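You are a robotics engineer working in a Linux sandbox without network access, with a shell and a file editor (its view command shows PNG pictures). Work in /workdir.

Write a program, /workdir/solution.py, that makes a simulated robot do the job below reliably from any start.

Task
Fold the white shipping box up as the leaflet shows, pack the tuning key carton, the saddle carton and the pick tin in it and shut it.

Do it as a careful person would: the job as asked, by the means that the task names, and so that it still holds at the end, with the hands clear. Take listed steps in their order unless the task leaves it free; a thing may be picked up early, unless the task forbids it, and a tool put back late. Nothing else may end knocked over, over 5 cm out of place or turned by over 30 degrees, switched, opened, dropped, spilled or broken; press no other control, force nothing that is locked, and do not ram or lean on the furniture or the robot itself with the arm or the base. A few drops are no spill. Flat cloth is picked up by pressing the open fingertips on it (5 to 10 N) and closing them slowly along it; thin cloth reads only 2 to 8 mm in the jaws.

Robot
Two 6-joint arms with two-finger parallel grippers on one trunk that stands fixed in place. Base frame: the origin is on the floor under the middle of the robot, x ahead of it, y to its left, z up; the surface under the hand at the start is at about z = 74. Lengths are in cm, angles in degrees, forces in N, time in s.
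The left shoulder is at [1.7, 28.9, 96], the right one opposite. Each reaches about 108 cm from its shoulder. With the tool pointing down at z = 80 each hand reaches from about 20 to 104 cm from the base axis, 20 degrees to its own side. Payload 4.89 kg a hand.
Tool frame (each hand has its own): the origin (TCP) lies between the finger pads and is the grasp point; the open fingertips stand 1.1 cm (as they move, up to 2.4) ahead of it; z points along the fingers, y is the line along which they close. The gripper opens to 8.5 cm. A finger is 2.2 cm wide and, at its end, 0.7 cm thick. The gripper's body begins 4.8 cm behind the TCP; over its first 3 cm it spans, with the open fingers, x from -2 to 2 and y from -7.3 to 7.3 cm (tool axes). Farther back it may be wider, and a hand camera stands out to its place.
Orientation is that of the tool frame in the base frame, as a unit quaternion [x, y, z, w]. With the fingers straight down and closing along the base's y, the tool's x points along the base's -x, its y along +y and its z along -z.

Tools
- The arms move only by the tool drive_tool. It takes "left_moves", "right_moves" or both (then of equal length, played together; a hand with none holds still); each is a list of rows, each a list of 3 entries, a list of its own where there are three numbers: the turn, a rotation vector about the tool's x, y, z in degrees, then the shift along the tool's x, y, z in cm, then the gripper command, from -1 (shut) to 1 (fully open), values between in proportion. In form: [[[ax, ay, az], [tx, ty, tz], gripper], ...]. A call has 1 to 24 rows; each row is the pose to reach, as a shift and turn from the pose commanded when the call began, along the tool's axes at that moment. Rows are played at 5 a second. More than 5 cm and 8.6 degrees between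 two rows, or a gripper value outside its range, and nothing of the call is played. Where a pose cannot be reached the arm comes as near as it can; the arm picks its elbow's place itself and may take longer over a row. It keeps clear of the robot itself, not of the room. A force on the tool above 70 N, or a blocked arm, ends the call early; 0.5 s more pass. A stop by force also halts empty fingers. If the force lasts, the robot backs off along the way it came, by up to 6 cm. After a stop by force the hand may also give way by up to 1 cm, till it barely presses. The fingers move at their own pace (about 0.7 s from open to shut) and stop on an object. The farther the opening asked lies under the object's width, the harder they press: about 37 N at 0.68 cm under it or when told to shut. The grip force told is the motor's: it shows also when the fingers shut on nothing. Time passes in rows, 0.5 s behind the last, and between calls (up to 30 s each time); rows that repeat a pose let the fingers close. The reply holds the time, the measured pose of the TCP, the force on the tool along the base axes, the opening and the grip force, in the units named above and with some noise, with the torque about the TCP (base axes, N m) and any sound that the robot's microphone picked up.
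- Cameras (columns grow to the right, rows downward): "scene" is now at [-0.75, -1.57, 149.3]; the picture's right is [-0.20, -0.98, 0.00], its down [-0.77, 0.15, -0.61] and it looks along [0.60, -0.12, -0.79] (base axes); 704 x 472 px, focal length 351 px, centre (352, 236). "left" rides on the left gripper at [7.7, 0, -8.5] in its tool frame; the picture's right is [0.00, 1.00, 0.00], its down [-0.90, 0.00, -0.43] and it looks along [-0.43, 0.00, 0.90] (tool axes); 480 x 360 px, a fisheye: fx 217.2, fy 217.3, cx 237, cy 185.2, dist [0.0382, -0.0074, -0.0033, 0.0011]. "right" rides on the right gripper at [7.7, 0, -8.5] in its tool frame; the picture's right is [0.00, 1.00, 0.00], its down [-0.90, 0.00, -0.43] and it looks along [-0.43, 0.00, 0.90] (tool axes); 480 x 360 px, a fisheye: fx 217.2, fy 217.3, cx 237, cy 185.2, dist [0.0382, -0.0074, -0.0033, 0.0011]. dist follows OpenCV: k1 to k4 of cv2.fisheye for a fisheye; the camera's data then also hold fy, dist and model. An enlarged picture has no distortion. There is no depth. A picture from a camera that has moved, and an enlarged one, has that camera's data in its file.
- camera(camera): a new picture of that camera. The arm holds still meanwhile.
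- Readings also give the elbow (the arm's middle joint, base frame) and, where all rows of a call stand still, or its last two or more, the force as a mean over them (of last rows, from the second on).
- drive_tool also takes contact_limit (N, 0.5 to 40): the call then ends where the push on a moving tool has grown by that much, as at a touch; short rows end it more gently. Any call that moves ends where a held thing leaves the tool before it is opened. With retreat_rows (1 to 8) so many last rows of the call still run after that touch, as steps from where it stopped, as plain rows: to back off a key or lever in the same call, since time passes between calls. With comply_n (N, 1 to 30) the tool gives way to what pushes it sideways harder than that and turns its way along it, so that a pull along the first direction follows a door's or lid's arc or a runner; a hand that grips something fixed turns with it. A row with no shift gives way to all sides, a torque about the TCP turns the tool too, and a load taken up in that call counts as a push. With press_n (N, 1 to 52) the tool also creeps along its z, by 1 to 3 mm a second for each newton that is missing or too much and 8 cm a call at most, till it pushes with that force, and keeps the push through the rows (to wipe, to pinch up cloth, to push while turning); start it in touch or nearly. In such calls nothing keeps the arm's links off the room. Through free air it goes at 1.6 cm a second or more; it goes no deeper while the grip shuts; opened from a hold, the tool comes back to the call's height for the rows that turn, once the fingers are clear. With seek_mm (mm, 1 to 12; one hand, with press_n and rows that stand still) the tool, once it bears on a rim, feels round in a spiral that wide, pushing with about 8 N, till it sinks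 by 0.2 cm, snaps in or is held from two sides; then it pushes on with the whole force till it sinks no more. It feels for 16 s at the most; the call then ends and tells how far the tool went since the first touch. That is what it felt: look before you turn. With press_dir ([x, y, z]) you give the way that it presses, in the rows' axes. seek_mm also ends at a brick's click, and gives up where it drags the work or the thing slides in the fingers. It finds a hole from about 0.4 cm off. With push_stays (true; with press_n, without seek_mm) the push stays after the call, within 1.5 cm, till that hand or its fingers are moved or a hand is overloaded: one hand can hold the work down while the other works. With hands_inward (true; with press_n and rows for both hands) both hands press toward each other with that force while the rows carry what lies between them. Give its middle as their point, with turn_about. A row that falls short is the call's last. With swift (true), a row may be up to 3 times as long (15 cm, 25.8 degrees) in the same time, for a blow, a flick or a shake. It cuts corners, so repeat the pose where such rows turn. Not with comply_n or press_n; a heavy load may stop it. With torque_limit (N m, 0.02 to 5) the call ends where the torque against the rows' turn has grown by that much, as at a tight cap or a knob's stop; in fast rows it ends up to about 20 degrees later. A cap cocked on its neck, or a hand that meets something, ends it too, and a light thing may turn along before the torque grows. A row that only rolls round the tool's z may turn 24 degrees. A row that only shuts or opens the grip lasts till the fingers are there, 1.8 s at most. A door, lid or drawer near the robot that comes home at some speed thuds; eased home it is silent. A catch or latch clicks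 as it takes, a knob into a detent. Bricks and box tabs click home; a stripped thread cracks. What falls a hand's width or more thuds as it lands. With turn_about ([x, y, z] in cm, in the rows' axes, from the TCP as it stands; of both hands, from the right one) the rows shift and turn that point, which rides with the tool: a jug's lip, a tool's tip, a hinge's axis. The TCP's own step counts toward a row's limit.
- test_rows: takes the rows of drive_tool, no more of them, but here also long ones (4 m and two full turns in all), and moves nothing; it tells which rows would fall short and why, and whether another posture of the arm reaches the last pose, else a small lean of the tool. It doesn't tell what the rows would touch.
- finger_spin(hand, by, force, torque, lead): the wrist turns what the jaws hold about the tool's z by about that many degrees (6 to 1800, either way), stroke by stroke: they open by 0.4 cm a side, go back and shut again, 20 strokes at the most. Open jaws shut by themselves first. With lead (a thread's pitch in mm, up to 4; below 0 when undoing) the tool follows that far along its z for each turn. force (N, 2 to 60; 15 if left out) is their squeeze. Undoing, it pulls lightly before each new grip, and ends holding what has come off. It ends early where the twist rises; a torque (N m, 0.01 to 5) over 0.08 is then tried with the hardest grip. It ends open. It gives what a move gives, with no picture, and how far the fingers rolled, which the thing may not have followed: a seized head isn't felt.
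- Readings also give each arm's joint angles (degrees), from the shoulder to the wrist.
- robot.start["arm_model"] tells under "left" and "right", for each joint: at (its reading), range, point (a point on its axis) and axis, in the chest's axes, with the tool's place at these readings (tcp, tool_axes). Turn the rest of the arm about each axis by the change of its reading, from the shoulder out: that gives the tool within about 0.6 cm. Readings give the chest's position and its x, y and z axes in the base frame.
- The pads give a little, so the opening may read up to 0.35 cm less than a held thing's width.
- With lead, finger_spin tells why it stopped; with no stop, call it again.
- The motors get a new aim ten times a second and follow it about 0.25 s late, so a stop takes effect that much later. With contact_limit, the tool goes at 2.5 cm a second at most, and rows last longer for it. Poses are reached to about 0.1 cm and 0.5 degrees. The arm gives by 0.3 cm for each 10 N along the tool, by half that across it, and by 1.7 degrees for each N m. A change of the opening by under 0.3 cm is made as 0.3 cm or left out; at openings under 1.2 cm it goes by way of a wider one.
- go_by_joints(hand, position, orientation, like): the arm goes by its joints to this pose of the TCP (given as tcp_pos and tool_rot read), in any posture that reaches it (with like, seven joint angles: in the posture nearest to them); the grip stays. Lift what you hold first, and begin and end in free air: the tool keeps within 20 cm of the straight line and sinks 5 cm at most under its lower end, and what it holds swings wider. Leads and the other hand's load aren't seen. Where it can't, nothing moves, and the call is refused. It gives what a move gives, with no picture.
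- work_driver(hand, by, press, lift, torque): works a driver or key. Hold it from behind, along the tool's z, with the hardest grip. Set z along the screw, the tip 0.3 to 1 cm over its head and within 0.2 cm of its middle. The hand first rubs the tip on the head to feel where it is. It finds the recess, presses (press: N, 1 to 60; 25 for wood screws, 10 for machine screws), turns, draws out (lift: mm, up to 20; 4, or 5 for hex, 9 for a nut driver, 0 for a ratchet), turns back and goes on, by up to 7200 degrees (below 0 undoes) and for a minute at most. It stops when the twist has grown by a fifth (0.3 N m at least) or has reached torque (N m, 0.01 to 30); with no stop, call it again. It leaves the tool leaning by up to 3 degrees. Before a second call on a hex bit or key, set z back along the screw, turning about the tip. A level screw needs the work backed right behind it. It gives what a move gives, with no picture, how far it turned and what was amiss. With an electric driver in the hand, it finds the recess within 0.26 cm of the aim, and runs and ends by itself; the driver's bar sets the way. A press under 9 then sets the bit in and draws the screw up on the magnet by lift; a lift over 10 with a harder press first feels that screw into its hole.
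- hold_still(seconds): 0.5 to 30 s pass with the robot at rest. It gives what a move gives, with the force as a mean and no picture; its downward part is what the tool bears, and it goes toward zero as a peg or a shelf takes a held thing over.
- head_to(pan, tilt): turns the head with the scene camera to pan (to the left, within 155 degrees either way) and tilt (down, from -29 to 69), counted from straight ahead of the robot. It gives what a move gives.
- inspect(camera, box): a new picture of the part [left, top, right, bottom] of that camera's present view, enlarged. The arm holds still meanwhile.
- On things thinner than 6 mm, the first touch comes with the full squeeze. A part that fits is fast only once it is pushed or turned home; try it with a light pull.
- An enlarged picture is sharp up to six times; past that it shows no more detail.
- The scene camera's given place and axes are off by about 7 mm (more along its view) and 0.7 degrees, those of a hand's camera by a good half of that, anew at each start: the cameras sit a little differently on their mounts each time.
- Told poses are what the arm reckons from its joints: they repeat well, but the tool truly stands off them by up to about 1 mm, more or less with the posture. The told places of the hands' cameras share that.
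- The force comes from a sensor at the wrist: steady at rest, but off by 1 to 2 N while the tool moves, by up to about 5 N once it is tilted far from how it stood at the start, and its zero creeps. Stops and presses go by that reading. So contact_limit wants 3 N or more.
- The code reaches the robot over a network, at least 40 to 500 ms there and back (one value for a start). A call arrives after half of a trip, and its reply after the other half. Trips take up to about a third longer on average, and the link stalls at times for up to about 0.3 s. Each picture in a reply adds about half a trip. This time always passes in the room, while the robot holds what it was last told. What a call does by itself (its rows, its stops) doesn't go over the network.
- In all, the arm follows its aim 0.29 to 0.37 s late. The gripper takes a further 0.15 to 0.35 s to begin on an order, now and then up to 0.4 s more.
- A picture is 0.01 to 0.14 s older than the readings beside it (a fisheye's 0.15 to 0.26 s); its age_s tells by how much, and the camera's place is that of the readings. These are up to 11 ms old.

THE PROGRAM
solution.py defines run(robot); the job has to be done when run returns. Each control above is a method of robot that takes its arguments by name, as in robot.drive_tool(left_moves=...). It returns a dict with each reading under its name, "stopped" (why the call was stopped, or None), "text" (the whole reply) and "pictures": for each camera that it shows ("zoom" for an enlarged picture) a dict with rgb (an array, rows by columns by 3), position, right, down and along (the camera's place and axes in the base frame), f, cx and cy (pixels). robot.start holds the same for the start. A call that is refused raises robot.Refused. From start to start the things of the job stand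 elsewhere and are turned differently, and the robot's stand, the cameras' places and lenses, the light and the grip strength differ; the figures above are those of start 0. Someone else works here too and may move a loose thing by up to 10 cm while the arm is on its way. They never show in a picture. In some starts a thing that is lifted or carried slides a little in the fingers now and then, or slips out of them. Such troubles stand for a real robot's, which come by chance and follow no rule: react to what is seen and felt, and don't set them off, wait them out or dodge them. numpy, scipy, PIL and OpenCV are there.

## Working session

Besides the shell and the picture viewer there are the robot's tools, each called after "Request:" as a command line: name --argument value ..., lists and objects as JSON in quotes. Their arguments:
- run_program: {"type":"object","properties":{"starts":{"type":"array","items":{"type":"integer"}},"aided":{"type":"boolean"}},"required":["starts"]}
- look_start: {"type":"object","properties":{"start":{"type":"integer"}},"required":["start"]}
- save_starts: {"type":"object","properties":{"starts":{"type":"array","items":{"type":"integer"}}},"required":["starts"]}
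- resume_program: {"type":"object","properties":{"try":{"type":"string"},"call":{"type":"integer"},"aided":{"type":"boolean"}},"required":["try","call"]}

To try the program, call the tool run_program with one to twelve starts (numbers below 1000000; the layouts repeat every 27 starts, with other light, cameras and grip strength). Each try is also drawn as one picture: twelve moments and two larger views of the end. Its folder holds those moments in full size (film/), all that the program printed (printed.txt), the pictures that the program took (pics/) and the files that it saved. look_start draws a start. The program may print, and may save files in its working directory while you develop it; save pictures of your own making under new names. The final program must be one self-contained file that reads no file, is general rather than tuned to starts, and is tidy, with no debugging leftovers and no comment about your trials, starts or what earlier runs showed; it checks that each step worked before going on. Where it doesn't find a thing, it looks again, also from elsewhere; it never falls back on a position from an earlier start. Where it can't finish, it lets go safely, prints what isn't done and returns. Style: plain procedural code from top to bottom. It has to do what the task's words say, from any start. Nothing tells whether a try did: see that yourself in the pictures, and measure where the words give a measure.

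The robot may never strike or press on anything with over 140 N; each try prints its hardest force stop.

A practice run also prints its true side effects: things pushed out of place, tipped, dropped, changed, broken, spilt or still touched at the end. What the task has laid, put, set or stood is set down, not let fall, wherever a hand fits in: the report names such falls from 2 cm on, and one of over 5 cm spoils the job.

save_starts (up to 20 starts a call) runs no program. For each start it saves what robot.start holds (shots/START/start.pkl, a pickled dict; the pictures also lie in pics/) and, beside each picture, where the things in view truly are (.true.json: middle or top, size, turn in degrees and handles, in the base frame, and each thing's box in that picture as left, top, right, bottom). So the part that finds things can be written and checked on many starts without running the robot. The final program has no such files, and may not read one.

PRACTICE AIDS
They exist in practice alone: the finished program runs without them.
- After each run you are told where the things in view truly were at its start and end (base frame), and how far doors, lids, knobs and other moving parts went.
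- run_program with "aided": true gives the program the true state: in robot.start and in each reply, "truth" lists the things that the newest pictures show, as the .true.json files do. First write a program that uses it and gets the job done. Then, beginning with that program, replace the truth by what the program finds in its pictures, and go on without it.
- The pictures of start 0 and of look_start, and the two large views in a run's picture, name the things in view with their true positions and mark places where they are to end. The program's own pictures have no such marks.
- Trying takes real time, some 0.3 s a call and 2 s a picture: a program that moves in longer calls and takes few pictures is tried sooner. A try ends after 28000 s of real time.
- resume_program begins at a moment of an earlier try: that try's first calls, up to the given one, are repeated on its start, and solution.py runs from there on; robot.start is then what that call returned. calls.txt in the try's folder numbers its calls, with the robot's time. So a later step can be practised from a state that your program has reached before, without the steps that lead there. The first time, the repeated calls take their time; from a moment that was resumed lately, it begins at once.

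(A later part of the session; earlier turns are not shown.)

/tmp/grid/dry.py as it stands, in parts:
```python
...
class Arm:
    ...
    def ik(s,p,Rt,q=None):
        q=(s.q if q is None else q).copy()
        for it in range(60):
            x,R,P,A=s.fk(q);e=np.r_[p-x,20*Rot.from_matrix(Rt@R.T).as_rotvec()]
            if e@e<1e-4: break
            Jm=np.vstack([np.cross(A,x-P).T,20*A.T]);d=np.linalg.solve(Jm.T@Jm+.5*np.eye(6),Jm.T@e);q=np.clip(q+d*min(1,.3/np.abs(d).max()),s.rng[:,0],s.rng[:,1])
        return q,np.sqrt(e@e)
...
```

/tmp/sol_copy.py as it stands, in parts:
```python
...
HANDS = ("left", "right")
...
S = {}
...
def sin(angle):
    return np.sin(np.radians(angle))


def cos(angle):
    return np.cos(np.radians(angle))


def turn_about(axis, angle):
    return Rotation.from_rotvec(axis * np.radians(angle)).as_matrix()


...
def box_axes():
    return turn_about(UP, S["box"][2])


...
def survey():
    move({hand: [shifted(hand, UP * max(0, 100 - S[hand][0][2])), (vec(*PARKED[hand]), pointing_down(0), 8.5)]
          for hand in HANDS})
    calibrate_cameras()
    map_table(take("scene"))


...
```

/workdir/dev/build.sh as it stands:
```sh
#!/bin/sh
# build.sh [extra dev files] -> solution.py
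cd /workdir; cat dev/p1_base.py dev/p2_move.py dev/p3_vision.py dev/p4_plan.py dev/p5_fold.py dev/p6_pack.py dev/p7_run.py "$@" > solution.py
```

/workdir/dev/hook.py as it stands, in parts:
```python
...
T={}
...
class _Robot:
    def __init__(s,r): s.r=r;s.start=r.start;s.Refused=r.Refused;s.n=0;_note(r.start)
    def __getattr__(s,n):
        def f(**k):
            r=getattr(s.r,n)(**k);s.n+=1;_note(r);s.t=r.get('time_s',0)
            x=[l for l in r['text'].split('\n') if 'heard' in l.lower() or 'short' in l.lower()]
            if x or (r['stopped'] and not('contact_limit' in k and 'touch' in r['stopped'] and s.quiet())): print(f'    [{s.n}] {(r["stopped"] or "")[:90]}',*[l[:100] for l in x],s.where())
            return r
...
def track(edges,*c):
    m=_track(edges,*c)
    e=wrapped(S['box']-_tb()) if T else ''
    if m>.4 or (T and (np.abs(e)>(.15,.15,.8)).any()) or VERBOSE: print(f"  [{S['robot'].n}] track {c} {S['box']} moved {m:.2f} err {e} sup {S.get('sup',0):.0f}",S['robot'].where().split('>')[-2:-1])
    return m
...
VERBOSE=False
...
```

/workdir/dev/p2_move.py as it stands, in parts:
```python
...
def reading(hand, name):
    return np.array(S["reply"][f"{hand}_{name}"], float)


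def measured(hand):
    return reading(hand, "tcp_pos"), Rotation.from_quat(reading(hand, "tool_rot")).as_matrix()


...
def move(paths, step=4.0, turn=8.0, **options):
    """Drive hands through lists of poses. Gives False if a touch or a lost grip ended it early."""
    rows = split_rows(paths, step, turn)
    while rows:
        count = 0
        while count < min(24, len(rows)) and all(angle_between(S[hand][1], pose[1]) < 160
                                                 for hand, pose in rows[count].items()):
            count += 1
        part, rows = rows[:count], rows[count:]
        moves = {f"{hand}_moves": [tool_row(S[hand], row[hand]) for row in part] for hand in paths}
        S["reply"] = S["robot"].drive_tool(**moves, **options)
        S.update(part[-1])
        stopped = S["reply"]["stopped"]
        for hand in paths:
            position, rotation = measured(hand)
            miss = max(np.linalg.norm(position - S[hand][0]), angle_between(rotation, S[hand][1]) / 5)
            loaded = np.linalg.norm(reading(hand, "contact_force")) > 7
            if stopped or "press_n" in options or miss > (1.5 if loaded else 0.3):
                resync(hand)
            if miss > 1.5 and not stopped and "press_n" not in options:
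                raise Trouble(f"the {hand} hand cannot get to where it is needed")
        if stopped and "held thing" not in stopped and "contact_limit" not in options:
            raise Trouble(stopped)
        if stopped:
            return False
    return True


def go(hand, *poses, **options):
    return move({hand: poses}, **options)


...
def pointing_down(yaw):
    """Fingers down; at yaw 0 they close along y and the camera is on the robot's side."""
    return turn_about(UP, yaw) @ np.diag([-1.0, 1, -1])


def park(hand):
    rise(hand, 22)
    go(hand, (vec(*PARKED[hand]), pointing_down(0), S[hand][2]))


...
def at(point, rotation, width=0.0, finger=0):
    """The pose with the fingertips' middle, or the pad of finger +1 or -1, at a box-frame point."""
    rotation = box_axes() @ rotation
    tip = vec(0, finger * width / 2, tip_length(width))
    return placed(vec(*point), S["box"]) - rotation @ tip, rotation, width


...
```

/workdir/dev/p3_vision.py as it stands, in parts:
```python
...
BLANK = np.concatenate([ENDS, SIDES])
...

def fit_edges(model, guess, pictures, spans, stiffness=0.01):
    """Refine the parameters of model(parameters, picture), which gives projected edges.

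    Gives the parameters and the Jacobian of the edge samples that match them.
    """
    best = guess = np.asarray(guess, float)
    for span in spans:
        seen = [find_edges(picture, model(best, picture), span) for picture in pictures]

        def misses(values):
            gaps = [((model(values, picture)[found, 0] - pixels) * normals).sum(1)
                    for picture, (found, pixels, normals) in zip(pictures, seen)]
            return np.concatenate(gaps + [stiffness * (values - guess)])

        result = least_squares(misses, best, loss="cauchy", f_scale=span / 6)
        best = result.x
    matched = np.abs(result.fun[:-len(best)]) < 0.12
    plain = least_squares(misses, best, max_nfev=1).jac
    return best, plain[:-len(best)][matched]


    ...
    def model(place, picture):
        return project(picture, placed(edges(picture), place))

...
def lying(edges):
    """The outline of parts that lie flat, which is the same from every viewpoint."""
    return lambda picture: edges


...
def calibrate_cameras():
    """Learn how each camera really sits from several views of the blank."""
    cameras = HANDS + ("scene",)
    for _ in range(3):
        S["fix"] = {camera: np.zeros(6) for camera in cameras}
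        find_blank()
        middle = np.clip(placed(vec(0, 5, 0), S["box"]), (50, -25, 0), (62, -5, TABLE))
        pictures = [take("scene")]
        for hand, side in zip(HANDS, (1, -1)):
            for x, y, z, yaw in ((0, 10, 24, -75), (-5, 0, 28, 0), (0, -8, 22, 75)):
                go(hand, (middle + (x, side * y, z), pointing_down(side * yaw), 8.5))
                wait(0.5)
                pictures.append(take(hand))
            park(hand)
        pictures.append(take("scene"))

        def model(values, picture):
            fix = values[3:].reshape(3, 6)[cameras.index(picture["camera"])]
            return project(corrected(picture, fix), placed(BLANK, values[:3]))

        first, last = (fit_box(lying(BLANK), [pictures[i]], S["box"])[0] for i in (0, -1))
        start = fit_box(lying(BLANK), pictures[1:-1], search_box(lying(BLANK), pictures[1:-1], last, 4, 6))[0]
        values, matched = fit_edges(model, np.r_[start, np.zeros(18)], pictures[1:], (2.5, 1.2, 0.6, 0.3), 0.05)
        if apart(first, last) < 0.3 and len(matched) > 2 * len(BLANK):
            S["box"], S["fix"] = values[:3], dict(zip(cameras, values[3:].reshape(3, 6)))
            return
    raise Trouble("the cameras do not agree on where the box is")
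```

Request:
run_program --starts '[1,20]' --aided true

```text
start 1: the program crashed; ended at 5 s after 3 calls; force stops 0; side effects: none; picture: runs/035_start1/film.png
truly, at the start (base frame, cm): white shipping box middle [58.8, -9.7, 74.1], turned 172.0 degrees; tuning key carton middle [43.0, 4.2, 75.2], turned 114.0 degrees; white shipping box inside top [58.8, -9.9, 74.3], turned 172.0 degrees; saddle carton middle [67.4, 16.8, 75.0], turned 165.0 degrees; pick tin middle [78.7, 15.8, 74.9], turned -1.0 degrees; folded yellow t-shirt middle [55.2, 35.5, 77.1], turned -89.0 degrees; folded yellow t-shirt middle [55.5, 35.9, 75.0], turned -91.0 degrees; white shipping box inner wall middle [61.0, 6.4, 74.1], turned to -0.0 degrees (shut 90.0, open 0.0); white shipping box wall top middle [60.6, 3.5, 74.1], turned to -0.0 degrees (shut 90.0, open 0.0); white shipping box back wall middle [57.5, -19.9, 74.1], turned to -0.0 degrees (shut 90.0, open 0.0); white shipping box right back ear middle [46.8, -18.4, 74.1], turned to 0.0 degrees (shut 90.0, open 0.0); white shipping box front wall middle [60.2, 0.5, 74.1], turned to -0.0 degrees (shut 90.0, open 0.0); white shipping box right front ear middle [49.5, 1.9, 74.1], turned to -0.0 degrees (shut 90.0, open 0.0); white shipping box lid middle [56.2, -29.6, 74.1], turned to 0.0 degrees (shut 90.0, open 0.0); white shipping box right lid wing middle [46.5, -28.7, 74.1], turned to 0.0 degrees (shut 90.0, open 0.0); white shipping box right side middle [48.1, -8.3, 74.1], turned to -0.0 degrees (shut 90.0, open 0.0)
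truly, at the end (base frame, cm): white shipping box middle [58.8, -9.7, 74.1], turned 172.0 degrees; tuning key carton middle [43.0, 4.2, 75.2], turned 114.0 degrees; white shipping box inside top [58.8, -9.9, 74.3], turned 172.0 degrees; saddle carton middle [67.4, 16.8, 75.0], turned 165.0 degrees; pick tin middle [78.7, 15.8, 74.9], turned -1.0 degrees; folded yellow t-shirt middle [55.2, 35.5, 77.1], turned -89.0 degrees; folded yellow t-shirt middle [55.5, 35.9, 75.0], turned -91.0 degrees; black power plug middle [54.4, -63.0, 74.6], turned -90.0 degrees; black power plug middle [54.4, -59.4, 74.6], turned -90.0 degrees; black power plug middle [54.4, -56.2, 74.6], turned -90.0 degrees; black power plug middle [54.4, -52.6, 74.6], turned -90.0 degrees; black power plug middle [54.4, -49.4, 74.6], turned -90.0 degrees; black power plug middle [54.4, -45.8, 74.6], turned -90.0 degrees; black power lead middle [64.9, -61.2, 74.3]; black power lead middle [64.9, -54.4, 74.3]; white shipping box lid flap middle [54.9, -38.9, 74.1], turned to 0.0 degrees (shut 90.0, open 0.0)
truly, parts that move: white shipping box inner wall turns from 90 (shut) to 0 (open) degrees: -0 at the start, -0 to -0 on the way, -0 at the end; white shipping box wall top turns from 90 (shut) to 0 (open) degrees: -0 at the start, -0 to -0 on the way, -0 at the end; white shipping box back wall turns from 90 (shut) to 0 (open) degrees: -0 at the start, -0 to -0 on the way, -0 at the end; white shipping box right back ear turns from 90 (shut) to 0 (open) degrees: 0 at the start, 0 to 0 on the way, 0 at the end; white shipping box front wall turns from 90 (shut) to 0 (open) degrees: -0 at the start, -0 to -0 on the way, -0 at the end; white shipping box right front ear turns from 90 (shut) to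 0 (open) degrees: -0 at the start, -0 to -0 on the way, -0 at the end; white shipping box lid turns from 90 (shut) to 0 (open) degrees: 0 at the start, 0 to 0 on the way, 0 at the end; white shipping box right lid wing turns from 90 (shut) to 0 (open) degrees: 0 at the start, 0 to 0 on the way, 0 at the end
Traceback (most recent call last):
  File "solution.py", line 1246, in run
    def run(robot): _run(_Robot(robot))
                    ~~~~^^^^^^^^^^^^^^^
  File "solution.py", line 1184, in run
    steps[0][1]()
    ~~~~~~~~~~~^^
  File "solution.py", line 1142, in survey
    calibrate_cameras()
    ~~~~~~~~~~~~~~~~~^^
  File "solution.py", line 1233, in calibrate_cameras
    _cal();print(f"[{S['robot'].n}] calibrated",S['box'],wrapped(S['box']-_tb()) if T else '',*S['fix'].values())
    ~~~~^^
  File "solution.py", line 433, in calibrate_cameras
    find_blank()
    ~~~~~~~~~~^^
  File "solution.py", line 420, in find_blank
    pictures = [take("scene")]
                ~~~~^^^^^^^^^
  File "solution.py", line 268, in take
    picture = S["robot"].camera(camera=camera)["pictures"][camera]
              ~~~~~~~~~~~~~~~~~^^^^^^^^^^^^^^^
  File "solution.py", line 1201, in f
    r=getattr(s.r,n)(**k);s.n+=1;_note(r);s.t=r.get('time_s',0)
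                                 ~~~~~^^^
  File "solution.py", line 1196, in _note
    for t in r.get('truth',[]): T[t['name'].replace('white shipping box','').strip() or 'box']=dict(t,time=r['time_s'])
                                                                                                           ~^^^^^^^^^^
KeyError: 'time_s'

start 20: the program crashed; ended at 4 s after 3 calls; force stops 0; side effects: none; picture: runs/035_start20/film.png
truly, at the start (base frame, cm): white shipping box middle [64.4, -13.1, 74.1], turned 83.0 degrees; tuning key carton middle [69.1, 9.5, 75.2], turned -20.0 degrees; white shipping box inside top [64.2, -13.1, 74.3], turned 83.0 degrees; saddle carton middle [96.0, 12.9, 75.0], turned 6.0 degrees; pick tin middle [86.0, 13.1, 74.9], turned 116.0 degrees; white shipping box left side middle [63.1, -23.9, 74.1], turned to -0.0 degrees (shut 90.0, open 0.0); white shipping box left back ear middle [52.9, -22.6, 74.1], turned to 0.0 degrees (shut 90.0, open 0.0); folded yellow t-shirt middle [65.2, 35.5, 77.1], turned -89.0 degrees; white shipping box back wall middle [54.2, -11.9, 74.1], turned to -0.0 degrees (shut 90.0, open 0.0); folded yellow t-shirt middle [65.5, 35.9, 75.0], turned -91.0 degrees; white shipping box left front ear middle [73.2, -25.1, 74.1], turned to -0.0 degrees (shut 90.0, open 0.0); white shipping box left lid wing middle [42.9, -20.3, 74.1], turned to 0.0 degrees (shut 90.0, open 0.0); white shipping box front wall middle [74.6, -14.4, 74.1], turned to -0.0 degrees (shut 90.0, open 0.0); white shipping box lid middle [44.4, -10.7, 74.1], turned to 0.0 degrees (shut 90.0, open 0.0); white shipping box wall top middle [77.6, -14.8, 74.1], turned to -0.0 degrees (shut 90.0, open 0.0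); black power plug middle [64.4, -45.8, 74.6], turned -90.0 degrees
truly, at the end (base frame, cm): white shipping box middle [64.4, -13.1, 74.1], turned 83.0 degrees; tuning key carton middle [69.1, 9.5, 75.2], turned -20.0 degrees; white shipping box inside top [64.2, -13.1, 74.3], turned 83.0 degrees; saddle carton middle [96.0, 12.9, 75.0], turned 6.0 degrees; pick tin middle [86.0, 13.1, 74.9], turned 116.0 degrees; folded yellow t-shirt middle [65.2, 35.5, 77.1], turned -89.0 degrees; folded yellow t-shirt middle [65.5, 35.9, 75.0], turned -91.0 degrees; black power plug middle [64.4, -63.0, 74.6], turned -90.0 degrees; black power plug middle [64.4, -59.4, 74.6], turned -90.0 degrees; black power plug middle [64.4, -56.2, 74.6], turned -90.0 degrees; black power plug middle [64.4, -52.6, 74.6], turned -90.0 degrees; black power plug middle [64.4, -49.4, 74.6], turned -90.0 degrees; black power plug middle [64.4, -45.8, 74.6], turned -90.0 degrees; black power lead middle [74.9, -61.2, 74.3]; black power lead middle [74.9, -54.4, 74.3]
truly, parts that move: white shipping box left side turns from 90 (shut) to 0 (open) degrees: -0 at the start, -0 to -0 on the way, -0 at the end; white shipping box left back ear turns from 90 (shut) to 0 (open) degrees: 0 at the start, 0 to 0 on the way, 0 at the end; white shipping box back wall turns from 90 (shut) to 0 (open) degrees: -0 at the start, -0 to -0 on the way, -0 at the end; white shipping box left front ear turns from 90 (shut) to 0 (open) degrees: -0 at the start, -0 to -0 on the way, -0 at the end; white shipping box left lid wing turns from 90 (shut) to 0 (open) degrees: 0 at the start, 0 to 0 on the way, 0 at the end; white shipping box front wall turns from 90 (shut) to 0 (open) degrees: -0 at the start,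 -0 to -0 on the way, -0 at the end; white shipping box lid turns from 90 (shut) to 0 (open) degrees: 0 at the start, 0 to 0 on the way, 0 at the end; white shipping box wall top turns from 90 (shut) to 0 (open) degrees: -0 at the start, -0 to -0 on the way, -0 at the end
Traceback (most recent call last):
  File "solution.py", line 1246, in run
    def run(robot): _run(_Robot(robot))
                    ~~~~^^^^^^^^^^^^^^^
  File "solution.py", line 1184, in run
    steps[0][1]()
    ~~~~~~~~~~~^^
  File "solution.py", line 1142, in survey
    calibrate_cameras()
    ~~~~~~~~~~~~~~~~~^^
  File "solution.py", line 1233, in calibrate_cameras
    _cal();print(f"[{S['robot'].n}] calibrated",S['box'],wrapped(S['box']-_tb()) if T else '',*S['fix'].values())
    ~~~~^^
  File "solution.py", line 433, in calibrate_cameras
    find_blank()
    ~~~~~~~~~~^^
  File "solution.py", line 420, in find_blank
    pictures = [take("scene")]
                ~~~~^^^^^^^^^
  File "solution.py", line 268, in take
    picture = S["robot"].camera(camera=camera)["pictures"][camera]
              ~~~~~~~~~~~~~~~~~^^^^^^^^^^^^^^^
  File "solution.py", line 1201, in f
    r=getattr(s.r,n)(**k);s.n+=1;_note(r);s.t=r.get('time_s',0)
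                                 ~~~~~^^^
  File "solution.py", line 1196, in _note
    for t in r.get('truth',[]): T[t['name'].replace('white shipping box','').strip() or 'box']=dict(t,time=r['time_s'])
                                                                                                           ~^^^^^^^^^^
KeyError: 'time_s'
```

```bash
cd /workdir; sed -i "s/dict(t,time=r\['time_s'\])/dict(t,time=r.get('time_s',getattr(S.get('robot'),'t',0)))/; s/s.t=r.get('time_s',0)/s.t=r.get('time_s',s.t)/; s/s.n=0;_note/s.n=0;s.t=0;_note/" dev/hook.py; dev/build.sh dev/hook.py
```

```text
(no output)
```

Request:
run_program --starts '[1]' --aided true

```text
start 1: the program ran to its end; ended at 168 s after 106 calls; force stops 0; side effects: none; picture: runs/036_start1/film.png
truly, at the start (base frame, cm): white shipping box middle [58.8, -9.7, 74.1], turned 172.0 degrees; tuning key carton middle [43.0, 4.2, 75.2], turned 114.0 degrees; white shipping box inside top [58.8, -9.9, 74.3], turned 172.0 degrees; saddle carton middle [67.4, 16.8, 75.0], turned 165.0 degrees; pick tin middle [78.7, 15.8, 74.9], turned -1.0 degrees; folded yellow t-shirt middle [55.2, 35.5, 77.1], turned -89.0 degrees; folded yellow t-shirt middle [55.5, 35.9, 75.0], turned -91.0 degrees; white shipping box inner wall middle [61.0, 6.4, 74.1], turned to -0.0 degrees (shut 90.0, open 0.0); white shipping box wall top middle [60.6, 3.5, 74.1], turned to -0.0 degrees (shut 90.0, open 0.0); white shipping box back wall middle [57.5, -19.9, 74.1], turned to -0.0 degrees (shut 90.0, open 0.0); white shipping box right back ear middle [46.8, -18.4, 74.1], turned to 0.0 degrees (shut 90.0, open 0.0); white shipping box front wall middle [60.2, 0.5, 74.1], turned to -0.0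 degrees (shut 90.0, open 0.0); white shipping box right front ear middle [49.5, 1.9, 74.1], turned to -0.0 degrees (shut 90.0, open 0.0); white shipping box lid middle [56.2, -29.6, 74.1], turned to 0.0 degrees (shut 90.0, open 0.0); white shipping box right lid wing middle [46.5, -28.7, 74.1], turned to 0.0 degrees (shut 90.0, open 0.0); white shipping box right side middle [48.1, -8.3, 74.1], turned to -0.0 degrees (shut 90.0, open 0.0)
truly, at the end (base frame, cm): white shipping box middle [55.7, -13.9, 74.2], turned 157.0 degrees; tuning key carton middle [43.0, 4.2, 75.2], turned 114.0 degrees; white shipping box inside top [55.6, -14.1, 74.3], turned 157.0 degrees; saddle carton middle [67.4, 16.8, 75.0], turned 165.0 degrees; pick tin middle [78.7, 15.8, 74.9], turned -1.0 degrees; white shipping box right side middle [48.2, -10.8, 76.8], turned to 90.6 degrees (shut 90.0, open 0.0); white shipping box left lid wing middle [56.7, -36.6, 74.2], turned to 0.0 degrees (shut 90.0, open 0.0); white shipping box left back ear middle [61.7, -27.6, 74.2], turned to 0.0 degrees (shut 90.0, open 0.0); white shipping box right front ear middle [50.8, -1.1, 76.8], turned to -28.0 degrees (shut 90.0, open 0.0); white shipping box front wall middle [59.7, -4.4, 74.2], turned to 0.0 degrees (shut 90.0, open 0.0); white shipping box left side middle [65.7, -18.1, 74.2], turned to 0.0 degrees (shut 90.0, open 0.0); white shipping box right back ear middle [43.1, -19.4, 76.8], turned to -28.0 degrees (shut 90.0, open 0.0); white shipping box back wall middle [51.7, -23.4, 74.2], turned to -0.0 degrees (shut 90.0, open 0.0); white shipping box wall top middle [60.9, -1.7, 74.2], turned to -0.0 degrees (shut 90.0, open 0.0); white shipping box lid middle [47.9, -32.5, 74.2],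 turned to 0.0 degrees (shut 90.0, open 0.0); white shipping box left front ear middle [69.6, -8.7, 74.2], turned to 0.0 degrees (shut 90.0, open 0.0)
truly, parts that move: white shipping box inner wall turns from 90 (shut) to 0 (open) degrees: -0 at the start, -0 to -0 on the way, 0 at the end; white shipping box wall top turns from 90 (shut) to 0 (open) degrees: -0 at the start, -0 to -0 on the way, -0 at the end; white shipping box back wall turns from 90 (shut) to 0 (open) degrees: -0 at the start, -0 to -0 on the way, -0 at the end; white shipping box right back ear turns from 90 (shut) to 0 (open) degrees: 0 at the start, -53.6 to 0 on the way, -28 at the end; white shipping box front wall turns from 90 (shut) to 0 (open) degrees: -0 at the start, -0 to -0 on the way, 0 at the end; white shipping box right front ear turns from 90 (shut) to 0 (open) degrees: -0 at the start, -53.6 to -0 on the way, -28 at the end; white shipping box lid turns from 90 (shut) to 0 (open) degrees: 0 at the start, 0 to 0 on the way, 0 at the end; white shipping box right lid wing turns from 90 (shut) to 0 (open) degrees: 0 at the start, 0 to 0 on the way, 0 at the end
[25] calibrated [ 59.03  -9.55 170.57] [ 0.23  0.15 -1.43] [ 1.01 -0.44 -0.16  0.03 -0.58  1.87] [ 0.59  0.25  0.31 -0.05 -0.54  1.64] [-2.89  0.19 -0.05 -0.36  1.18  1.82]
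  [26] drag from [ 59.03  -9.55 170.57] to [ 56. -14. 154.] m=1.9: -16.0 [4.33 2.5 ]
  [29] track ('left',) [ 58.42  -9.27 170.61] moved 0.67 err [-0.38  0.43 -1.39] sup 90 ['drag_blank:566']
  [37] track ('left', 'scene') [ 61.26  -7.52 166.57] moved 1.19 err [ 0.26  0.08 -1.43] sup 111 ['drag_blank:578']
  [37] drag from [ 61.26  -7.52 166.57] to [ 56. -14. 154.] m=1.9: 29.5 [-12.07  -3.24]
  [42] track ('right',) [ 61.95  -7.53 166.56] moved 0.68 err [ 0.95  0.07 -1.44] sup 99 ['drag_blank:566']
  [50] track ('right', 'scene') [ 57.59 -12.64 154.54] moved 1.40 err [ 0.89 -0.24 -1.46] sup 141 ['drag_blank:578']
  [50] drag from [ 57.59 -12.64 154.54] to [ 56. -14. 154.] m=1.9: 3.0 [-1.77 -1.77]
  [53] track ('right',) [ 56.77 -12.09 154.57] moved 0.98 err [ 0.07  0.31 -1.43] sup 106 ['drag_blank:566']
  [61] track ('right', 'scene') [ 55.47 -13.5  155.07] moved 0.61 err [ 0.07  0.3  -1.93] sup 211 ['drag_blank:578']
  [65] track ('left',) [ 55.37 -13.79 155.21] moved 0.31 err [-0.03  0.01 -1.79] sup 49 ['approach:411']
  [71] track ('left', 'right') [ 55.33 -14.11 155.04] moved 0.32 err [-0.07 -0.31 -1.96] sup 26 ['fold_sides:674']
    [76] stopped in row 7 (right hand): the force on the tool changed by as much as was asked; the  fold_tray:1147>fold_sides:676>fold_side:643>meet_edge:617
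  [86] track ('left',) [ 55.7  -13.64 155.35] moved 0.61 err [ 0.1   0.26 -1.65] sup 39 ['fold_side:656']
  [96] track ('left', 'right') [ 56.04 -13.75 155.29] moved 0.36 err [ 0.04  0.25 -1.71] sup 41 ['fold_side:663']
[97] t=151 folding a side wall(1,): True 9.249324299644812 right side=91
Stopped: the left hand cannot get to where it is needed. Not done: fold the tray, fold the lid, pack the items, shut the box.
```

```bash
cd /workdir; python3 - <<'E'
import re
def sub(f,a,b):
    s=open(f).read();assert a in s,(f,a);open(f,'w').write(s.replace(a,b))
sub('dev/p3_vision.py','''            gaps = [((model(values, picture)[found, 0] - pixels) * normals).sum(1)
                    for picture, (found, pixels, normals) in zip(pictures, seen)]
            return np.concatenate(gaps + [stiffness * (values - guess)])

        result = least_squares(misses, best, loss="cauchy", f_scale=span / 6)
        best = result.x
    matched = np.abs(result.fun[:-len(best)]) < 0.12
    plain = least_squares(misses, best, max_nfev=1).jac
    return best, plain[:-len(best)][matched]
''','''            return np.concatenate([((model(values, picture)[found, 0] - pixels) * normals).sum(1)
                                   for picture, (found, pixels, normals) in zip(pictures, seen)])

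        for _ in range(4):
            miss = misses(best)
            jacobian = np.column_stack([misses(best + nudge) - miss for nudge in 0.01 * np.eye(len(best))]) / 0.01
            weighted = jacobian.T / (1 + (6 * miss / span) ** 2)
            best = best - np.linalg.solve(weighted @ jacobian + np.diag(pull),
                                          weighted @ miss + pull * (best - guess))
    return best, jacobian[np.abs(miss) < 0.12]
''')
sub('dev/p3_vision.py','''def fit_edges(model, guess, pictures, spans, stiffness=0.01):
    """Refine the parameters of model(parameters, picture), which gives projected edges.

    Gives the parameters and the Jacobian of the edge samples that match them.
    """
    best = guess = np.asarray(guess, float)
''','''def fit_edges(model, guess, pictures, spans, pull=0.002):
    """Refine the parameters of model(parameters, picture), which gives projected edges.

    pull draws each parameter toward its guess. Gives the parameters and the
    Jacobian of the edge samples that match them.
    """
    best = guess = np.asarray(guess, float)
    pull = pull * np.ones(len(guess))
''')
sub('dev/p3_vision.py','((0, 10, 24, -75), (-5, 0, 28, 0), (0, -8, 22, 75))','((0, 14, 24, 0), (-4, -12, 24, 0), (0, -4, 20, -75), (0, 4, 20, 75))')
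sub('dev/p3_vision.py','(2.5, 1.2, 0.6, 0.3), 0.05)','(2.5, 1.2, 0.6, 0.3),\n                                    np.repeat([0.001, 0.1], [3, 18]))')
sub('dev/p2_move.py','if miss > 1.5 and not stopped','if miss > 2.5 and not stopped')
sub('dev/hook.py',"'touch' in r['stopped']","'as was asked' in r['stopped']")
E
cat > dev/e.py <<'E'
def run(robot):
    robot=_Robot(robot);S.update(robot=robot,reply=robot.start)
    for hand in HANDS: S[hand] = (*measured(hand), float(reading(hand, "width")))
    survey()
    global VERBOSE;VERBOSE=True
    b=S['box'].copy()
    for c in HANDS+('scene',):
        if c!='scene': go(c,at((0,5,14),box_axes().T@pointing_down(30)))
        track(lying(BLANK),c)
        if c!='scene': park(c)
E
dev/build.sh dev/hook.py dev/e.py
```

```text
(no output)
```

Request:
run_program --starts '[1,6,8]' --aided true

```text
start 1: the program ran to its end; ended at 75 s after 46 calls; force stops 0; side effects: none; picture: runs/037_start1/film.png
truly, at the start (base frame, cm): white shipping box middle [58.8, -9.7, 74.1], turned 172.0 degrees; tuning key carton middle [43.0, 4.2, 75.2], turned 114.0 degrees; white shipping box inside top [58.8, -9.9, 74.3], turned 172.0 degrees; saddle carton middle [67.4, 16.8, 75.0], turned 165.0 degrees; pick tin middle [78.7, 15.8, 74.9], turned -1.0 degrees; folded yellow t-shirt middle [55.2, 35.5, 77.1], turned -89.0 degrees; folded yellow t-shirt middle [55.5, 35.9, 75.0], turned -91.0 degrees; white shipping box inner wall middle [61.0, 6.4, 74.1], turned to -0.0 degrees (shut 90.0, open 0.0); white shipping box wall top middle [60.6, 3.5, 74.1], turned to -0.0 degrees (shut 90.0, open 0.0); white shipping box back wall middle [57.5, -19.9, 74.1], turned to -0.0 degrees (shut 90.0, open 0.0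); white shipping box right back ear middle [46.8, -18.4, 74.1], turned to 0.0 degrees (shut 90.0, open 0.0); white shipping box front wall middle [60.2, 0.5, 74.1], turned to -0.0 degrees (shut 90.0, open 0.0); white shipping box right front ear middle [49.5, 1.9, 74.1], turned to -0.0 degrees (shut 90.0, open 0.0); white shipping box lid middle [56.2, -29.6, 74.1], turned to 0.0 degrees (shut 90.0, open 0.0); white shipping box right lid wing middle [46.5, -28.7, 74.1], turned to 0.0 degrees (shut 90.0, open 0.0); white shipping box right side middle [48.1, -8.3, 74.1], turned to -0.0 degrees (shut 90.0, open 0.0)
truly, at the end (base frame, cm): white shipping box middle [58.8, -9.7, 74.1], turned 172.0 degrees; tuning key carton middle [43.0, 4.2, 75.2], turned 114.0 degrees; white shipping box inside top [58.8, -9.9, 74.3], turned 172.0 degrees; saddle carton middle [67.4, 16.8, 75.0], turned 165.0 degrees; pick tin middle [78.7, 15.8, 74.9], turned -1.0 degrees; folded yellow t-shirt middle [55.2, 35.5, 77.1], turned -89.0 degrees; folded yellow t-shirt middle [55.5, 35.9, 75.0], turned -91.0 degrees; black power plug middle [54.4, -63.0, 74.6], turned -90.0 degrees; black power plug middle [54.4, -59.4, 74.6], turned -90.0 degrees; black power plug middle [54.4, -56.2, 74.6], turned -90.0 degrees; black power plug middle [54.4, -52.6, 74.6], turned -90.0 degrees; black power plug middle [54.4, -49.4, 74.6], turned -90.0 degrees; black power plug middle [54.4, -45.8, 74.6], turned -90.0 degrees; black power lead middle [64.9, -61.2, 74.3]; black power lead middle [64.9, -54.4, 74.3]; white shipping box lid flap middle [54.9, -38.9, 74.1], turned to 0.0 degrees (shut 90.0, open 0.0)
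truly, parts that move: white shipping box inner wall turns from 90 (shut) to 0 (open) degrees: -0 at the start, -0 to -0 on the way, -0 at the end; white shipping box wall top turns from 90 (shut) to 0 (open) degrees: -0 at the start, -0 to -0 on the way, -0 at the end; white shipping box back wall turns from 90 (shut) to 0 (open) degrees: -0 at the start, -0 to -0 on the way, -0 at the end; white shipping box right back ear turns from 90 (shut) to 0 (open) degrees: 0 at the start, 0 to 0 on the way, 0 at the end; white shipping box front wall turns from 90 (shut) to 0 (open) degrees: -0 at the start, -0 to -0 on the way, -0 at the end; white shipping box right front ear turns from 90 (shut) to 0 (open) degrees: -0 at the start, -0 to -0 on the way, -0 at the end; white shipping box lid turns from 90 (shut) to 0 (open) degrees: 0 at the start, 0 to 0 on the way, 0 at the end; white shipping box right lid wing turns from 90 (shut) to 0 (open) degrees: 0 at the start, 0 to 0 on the way, 0 at the end
[33] calibrated [ 58.84  -9.67 172.39] [0.04 0.03 0.39] [ 0.49 -0.48 -0.2   0.03  0.15  0.27] [-0.    0.23  0.3  -0.04  0.31  0.  ] [-0.49  0.29 -0.18 -0.37 -0.17  0.43]
  [37] track ('left',) [ 58.86  -9.68 172.37] moved 0.02 err [0.06 0.02 0.37] sup 94 []
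  [42] track ('right',) [ 58.83  -9.6  172.42] moved 0.08 err [0.03 0.1  0.42] sup 83 []
  [46] track ('scene',) [ 58.85  -9.68 172.41] moved 0.08 err [0.05 0.02 0.41] sup 105 []

start 6: the program ran to its end; ended at 71 s after 46 calls; force stops 0; side effects: none; picture: runs/037_start6/film.png
truly, at the start (base frame, cm): white shipping box middle [59.1, -12.6, 74.1], turned 106.0 degrees; tuning key carton middle [62.5, 9.3, 75.2], turned 98.0 degrees; white shipping box inside top [58.9, -12.7, 74.3], turned 106.0 degrees; saddle carton middle [70.4, 9.3, 75.0], turned 173.0 degrees; pick tin middle [82.8, 3.4, 74.9], turned 80.0 degrees; black power plug middle [69.4, -50.8, 74.6], turned -90.0 degrees; folded yellow t-shirt middle [70.2, 30.5, 77.1], turned -89.0 degrees; white shipping box left side middle [62.1, -23.0, 74.1], turned to -0.0 degrees (shut 90.0, open 0.0); black power plug middle [69.4, -54.4, 74.6], turned -90.0 degrees; white shipping box left back ear middle [52.3, -25.9, 74.1], turned to 0.0 degrees (shut 90.0, open 0.0); white shipping box left front ear middle [72.0, -20.1, 74.1], turned to -0.0 degrees (shut 90.0, open 0.0); folded yellow t-shirt middle [70.5, 30.9, 75.0], turned -91.0 degrees; black power plug middle [69.4, -57.6, 74.6], turned -90.0 degrees; black power lead middle [79.9, -52.6, 74.3]; black power plug middle [69.4, -61.2, 74.6], turned -90.0 degrees; white shipping box left lid wing middle [42.2, -27.7, 74.1], turned to 0.0 degrees (shut 90.0, open 0.0)
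truly, at the end (base frame, cm): white shipping box middle [59.1, -12.6, 74.1], turned 106.0 degrees; tuning key carton middle [62.5, 9.3, 75.2], turned 98.0 degrees; white shipping box inside top [58.9, -12.7, 74.3], turned 106.0 degrees; saddle carton middle [70.4, 9.3, 75.0], turned 173.0 degrees; pick tin middle [82.8, 3.4, 74.9], turned 80.0 degrees; folded yellow t-shirt middle [70.2, 30.5, 77.1], turned -89.0 degrees; folded yellow t-shirt middle [70.5, 30.9, 75.0], turned -91.0 degrees; black power plug middle [69.4, -57.6, 74.6], turned -90.0 degrees; black power plug middle [69.4, -54.4, 74.6], turned -90.0 degrees; black power plug middle [69.4, -50.8, 74.6], turned -90.0 degrees; white shipping box left lid wing middle [42.2, -27.7, 74.1], turned to 0.0 degrees (shut 90.0, open 0.0)
truly, parts that move: white shipping box left side turns from 90 (shut) to 0 (open) degrees: -0 at the start, -0 to -0 on the way, -0 at the end; white shipping box left back ear turns from 90 (shut) to 0 (open) degrees: 0 at the start, 0 to 0 on the way, 0 at the end; white shipping box left front ear turns from 90 (shut) to 0 (open) degrees: -0 at the start, -0 to -0 on the way, -0 at the end; white shipping box left lid wing turns from 90 (shut) to 0 (open) degrees: 0 at the start, 0 to 0 on the way, 0 at the end; white shipping box right side turns from 90 (shut) to 0 (open) degrees: -0 at the start, -0 to -0 on the way, -0 at the end; white shipping box right back ear turns from 90 (shut) to 0 (open) degrees: 0 at the start, 0 to 0 on the way, 0 at the end; white shipping box right front ear turns from 90 (shut) to 0 (open) degrees: -0 at the start, -0 to -0 on the way, -0 at the end; white shipping box back wall turns from 90 (shut) to 0 (open) degrees: -0 at the start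, -0 to -0 on the way, -0 at the end
[33] calibrated [ 59.   -12.68 106.29] [-0.1  -0.08  0.29] [-0.25 -0.21  0.29  0.04  0.18  0.4 ] [ 0.29 -0.01  0.08 -0.16  0.07  0.02] [ 0.19 -0.62  1.67  0.13 -0.16 -0.23]
  [37] track ('left',) [ 59.05 -12.68 106.21] moved 0.06 err [-0.05 -0.08  0.21] sup 37 []
  [42] track ('right',) [ 58.95 -12.69 106.3 ] moved 0.11 err [-0.15 -0.09  0.3 ] sup 38 []
  [46] track ('scene',) [ 58.98 -12.63 106.31] moved 0.07 err [-0.12 -0.03  0.31] sup 69 []

start 8: the program crashed; ended at 12 s after 8 calls; force stops 0; side effects: none; picture: runs/037_start8/film.png
truly, at the start (base frame, cm): white shipping box middle [68.1, -27.9, 74.1], turned 179.0 degrees; tuning key carton middle [50.2, -2.0, 75.2], turned 162.0 degrees; white shipping box inside top [68.1, -28.0, 74.3], turned 179.0 degrees; saddle carton middle [66.7, -1.0, 75.0], turned -142.0 degrees; pick tin middle [91.9, -2.4, 74.9], turned -28.0 degrees; folded yellow t-shirt middle [60.2, 20.5, 77.1], turned -89.0 degrees; white shipping box right back ear middle [57.1, -37.9, 74.1], turned to 0.0 degrees (shut 90.0, open 0.0); white shipping box right side middle [57.3, -27.7, 74.1], turned to -0.0 degrees (shut 90.0, open 0.0); folded yellow t-shirt middle [60.5, 20.9, 75.0], turned -91.0 degrees; white shipping box right lid wing middle [58.0, -48.1, 74.1], turned to 0.0 degrees (shut 90.0, open 0.0); white shipping box back wall middle [67.9, -38.2, 74.1], turned to -0.0 degrees (shut 90.0, open 0.0); white shipping box right front ear middle [57.5, -17.4, 74.1], turned to -0.0 degrees (shut 90.0, open 0.0); white shipping box lid middle [67.7, -48.0, 74.1], turned to 0.0 degrees (shut 90.0, open 0.0); white shipping box front wall middle [68.3, -17.5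, 74.1], turned to -0.0 degrees (shut 90.0, open 0.0); white shipping box wall top middle [68.3, -14.6, 74.1], turned to -0.0 degrees (shut 90.0, open 0.0); black power plug middle [59.4, -60.8, 74.6], turned -90.0 degrees
truly, at the end (base frame, cm): white shipping box middle [68.1, -27.9, 74.1], turned 179.0 degrees; tuning key carton middle [50.2, -2.0, 75.2], turned 162.0 degrees; white shipping box inside top [68.1, -28.0, 74.3], turned 179.0 degrees; saddle carton middle [66.7, -1.0, 75.0], turned -142.0 degrees; pick tin middle [91.9, -2.4, 74.9], turned -28.0 degrees; white shipping box right side middle [57.3, -27.7, 74.1], turned to -0.0 degrees (shut 90.0, open 0.0); white shipping box right back ear middle [57.1, -37.9, 74.1], turned to 0.0 degrees (shut 90.0, open 0.0); white shipping box right front ear middle [57.5, -17.4, 74.1], turned to -0.0 degrees (shut 90.0, open 0.0); white shipping box back wall middle [67.9, -38.2, 74.1], turned to -0.0 degrees (shut 90.0, open 0.0); white shipping box front wall middle [68.3, -17.5, 74.1], turned to -0.0 degrees (shut 90.0, open 0.0); white shipping box wall top middle [68.3, -14.6, 74.1], turned to -0.0 degrees (shut 90.0, open 0.0); white shipping box right lid wing middle [58.0, -48.1, 74.1], turned to 0.0 degrees (shut 90.0, open 0.0); black power plug middle [59.4, -64.4, 74.6], turned -90.0 degrees; white shipping box inner wall middle [68.4, -11.6, 74.1], turned to -0.0 degrees (shut 90.0, open 0.0); black power plug middle [59.4, -60.8, 74.6], turned -90.0 degrees; white shipping box left side middle [78.9, -28.1, 74.1], turned to -0.0 degrees (shut 90.0, open 0.0)
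truly, parts that move: white shipping box right back ear turns from 90 (shut) to 0 (open) degrees: 0 at the start, 0 to 0 on the way, 0 at the end; white shipping box right side turns from 90 (shut) to 0 (open) degrees: -0 at the start, -0 to -0 on the way, -0 at the end; white shipping box right lid wing turns from 90 (shut) to 0 (open) degrees: 0 at the start, 0 to 0 on the way, 0 at the end; white shipping box back wall turns from 90 (shut) to 0 (open) degrees: -0 at the start, -0 to -0 on the way, -0 at the end; white shipping box right front ear turns from 90 (shut) to 0 (open) degrees: -0 at the start, -0 to -0 on the way, -0 at the end; white shipping box lid turns from 90 (shut) to 0 (open) degrees: 0 at the start, 0 to 0 on the way, 0 at the end; white shipping box front wall turns from 90 (shut) to 0 (open) degrees: -0 at the start, -0 to -0 on the way, -0 at the end; white shipping box wall top turns from 90 (shut) to 0 (open) degrees: -0 at the start, -0 to -0 on the way, -0 at the end
    [8]  left hand out of reach, approached as far as the arm can: row 5 (row 5: joint 3 at its end (1 is at  survey:1146>calibrate_cameras:1237>calibrate_cameras:441
Traceback (most recent call last):
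  File "solution.py", line 1254, in run
    survey()
    ~~~~~~^^
  File "solution.py", line 1146, in survey
    calibrate_cameras()
    ~~~~~~~~~~~~~~~~~^^
  File "solution.py", line 1237, in calibrate_cameras
    _cal();print(f"[{S['robot'].n}] calibrated",S['box'],wrapped(S['box']-_tb()) if T else '',*S['fix'].values())
    ~~~~^^
  File "solution.py", line 441, in calibrate_cameras
    go(hand, (middle + (x, side * y, z), pointing_down(side * yaw), 8.5))
    ~~^^^^^^^^^^^^^^^^^^^^^^^^^^^^^^^^^^^^^^^^^^^^^^^^^^^^^^^^^^^^^^^^^^^
  File "solution.py", line 159, in go
    return move({hand: poses}, **options)
  File "solution.py", line 150, in move
    raise Trouble(f"the {hand} hand cannot get to where it is needed")
<run_path>.Trouble: the left hand cannot get to where it is needed
```

```bash
cd /workdir; cat > /tmp/r.py <<'E'
import sys;sys.path.insert(0,'/workdir/dev');sys.path.insert(0,'/workdir')
import dry,numpy as np,solution as s
for tilt in(0,10,20):
  for z in(76.5,80,84,89,95,100):
    a=dry.Arm('left');o=[]
    for ang in(-10,-40):
        d=np.array([s.cos(ang),s.sin(ang),0]);a.q=a.q0.copy()
        for r in np.arange(60,110,.5):
            R=s.turn_about(np.cross(d,s.UP),tilt)@s.pointing_down(0);q,e=a.ik(np.array([1.7,28.9,z])+d*r,R)
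            if e>.05: break
            a.q=q
        o.append(r-.5)
    print(tilt,z,o,end=' | ')
  print()
E
python3 /tmp/r.py; python3 - <<'E'
import json,numpy as np
for n in range(27):
    t=json.load(open(f'/workdir/shots/{n}/pics/000_scene.true.json'))['things']
    for x in t:
        if 'carton' in x['name'] or 'tin' in x['name']:
            d=np.hypot(x['centre'][0]-1.7,x['centre'][1]-28.9)
            if d>87: print(n,x['name'],x['centre'],x['yaw'],round(d,1))
E
```

```text
0 76.5 [np.float64(93.0), np.float64(86.5)] | 0 80 [np.float64(93.0), np.float64(86.0)] | 0 84 [np.float64(92.5), np.float64(85.5)] | 0 89 [np.float64(91.5), np.float64(84.5)] | 0 95 [np.float64(90.0), np.float64(83.0)] | 0 100 [np.float64(88.5), np.float64(81.5)] | 
10 76.5 [np.float64(97.5), np.float64(90.5)] | 10 80 [np.float64(97.0), np.float64(90.0)] | 10 84 [np.float64(97.0), np.float64(90.0)] | 10 89 [np.float64(96.0), np.float64(89.0)] | 10 95 [np.float64(94.5), np.float64(87.5)] | 10 100 [np.float64(93.0), np.float64(86.0)] | 
20 76.5 [np.float64(101.0), np.float64(94.0)] | 20 80 [np.float64(101.0), np.float64(94.0)] | 20 84 [np.float64(100.5), np.float64(94.0)] | 20 89 [np.float64(100.0), np.float64(93.0)] | 20 95 [np.float64(99.0), np.float64(92.0)] | 20 100 [np.float64(97.5), np.float64(90.5)] | 
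2 saddle carton [84.1, 0.7, 75.0] 84.0 87.1
3 pick tin [92.1, 7.6, 74.9] 133.0 92.9
8 pick tin [91.9, -2.4, 74.9] -28.0 95.5
9 pick tin [88.9, 0.3, 74.9] 179.0 91.8
10 tuning key carton [88.6, 13.0, 75.2] 93.0 88.3
14 saddle carton [93.2, 15.5, 75.0] -165.0 92.5
15 pick tin [93.8, 15.2, 74.9] 73.0 93.1
16 saddle carton [92.9, 11.3, 75.0] 166.0 92.9
17 saddle carton [89.4, 9.6, 75.0] -143.0 89.8
20 saddle carton [96.0, 12.9, 75.0] 6.0 95.6
21 pick tin [95.6, 14.5, 74.9] 67.0 95.0
23 saddle carton [90.0, -2.8, 75.0] -97.0 93.8
24 pick tin [88.8, 18.0, 74.9] 92.0 87.8
25 saddle carton [89.6, 21.7, 75.0] -128.0 88.2
```

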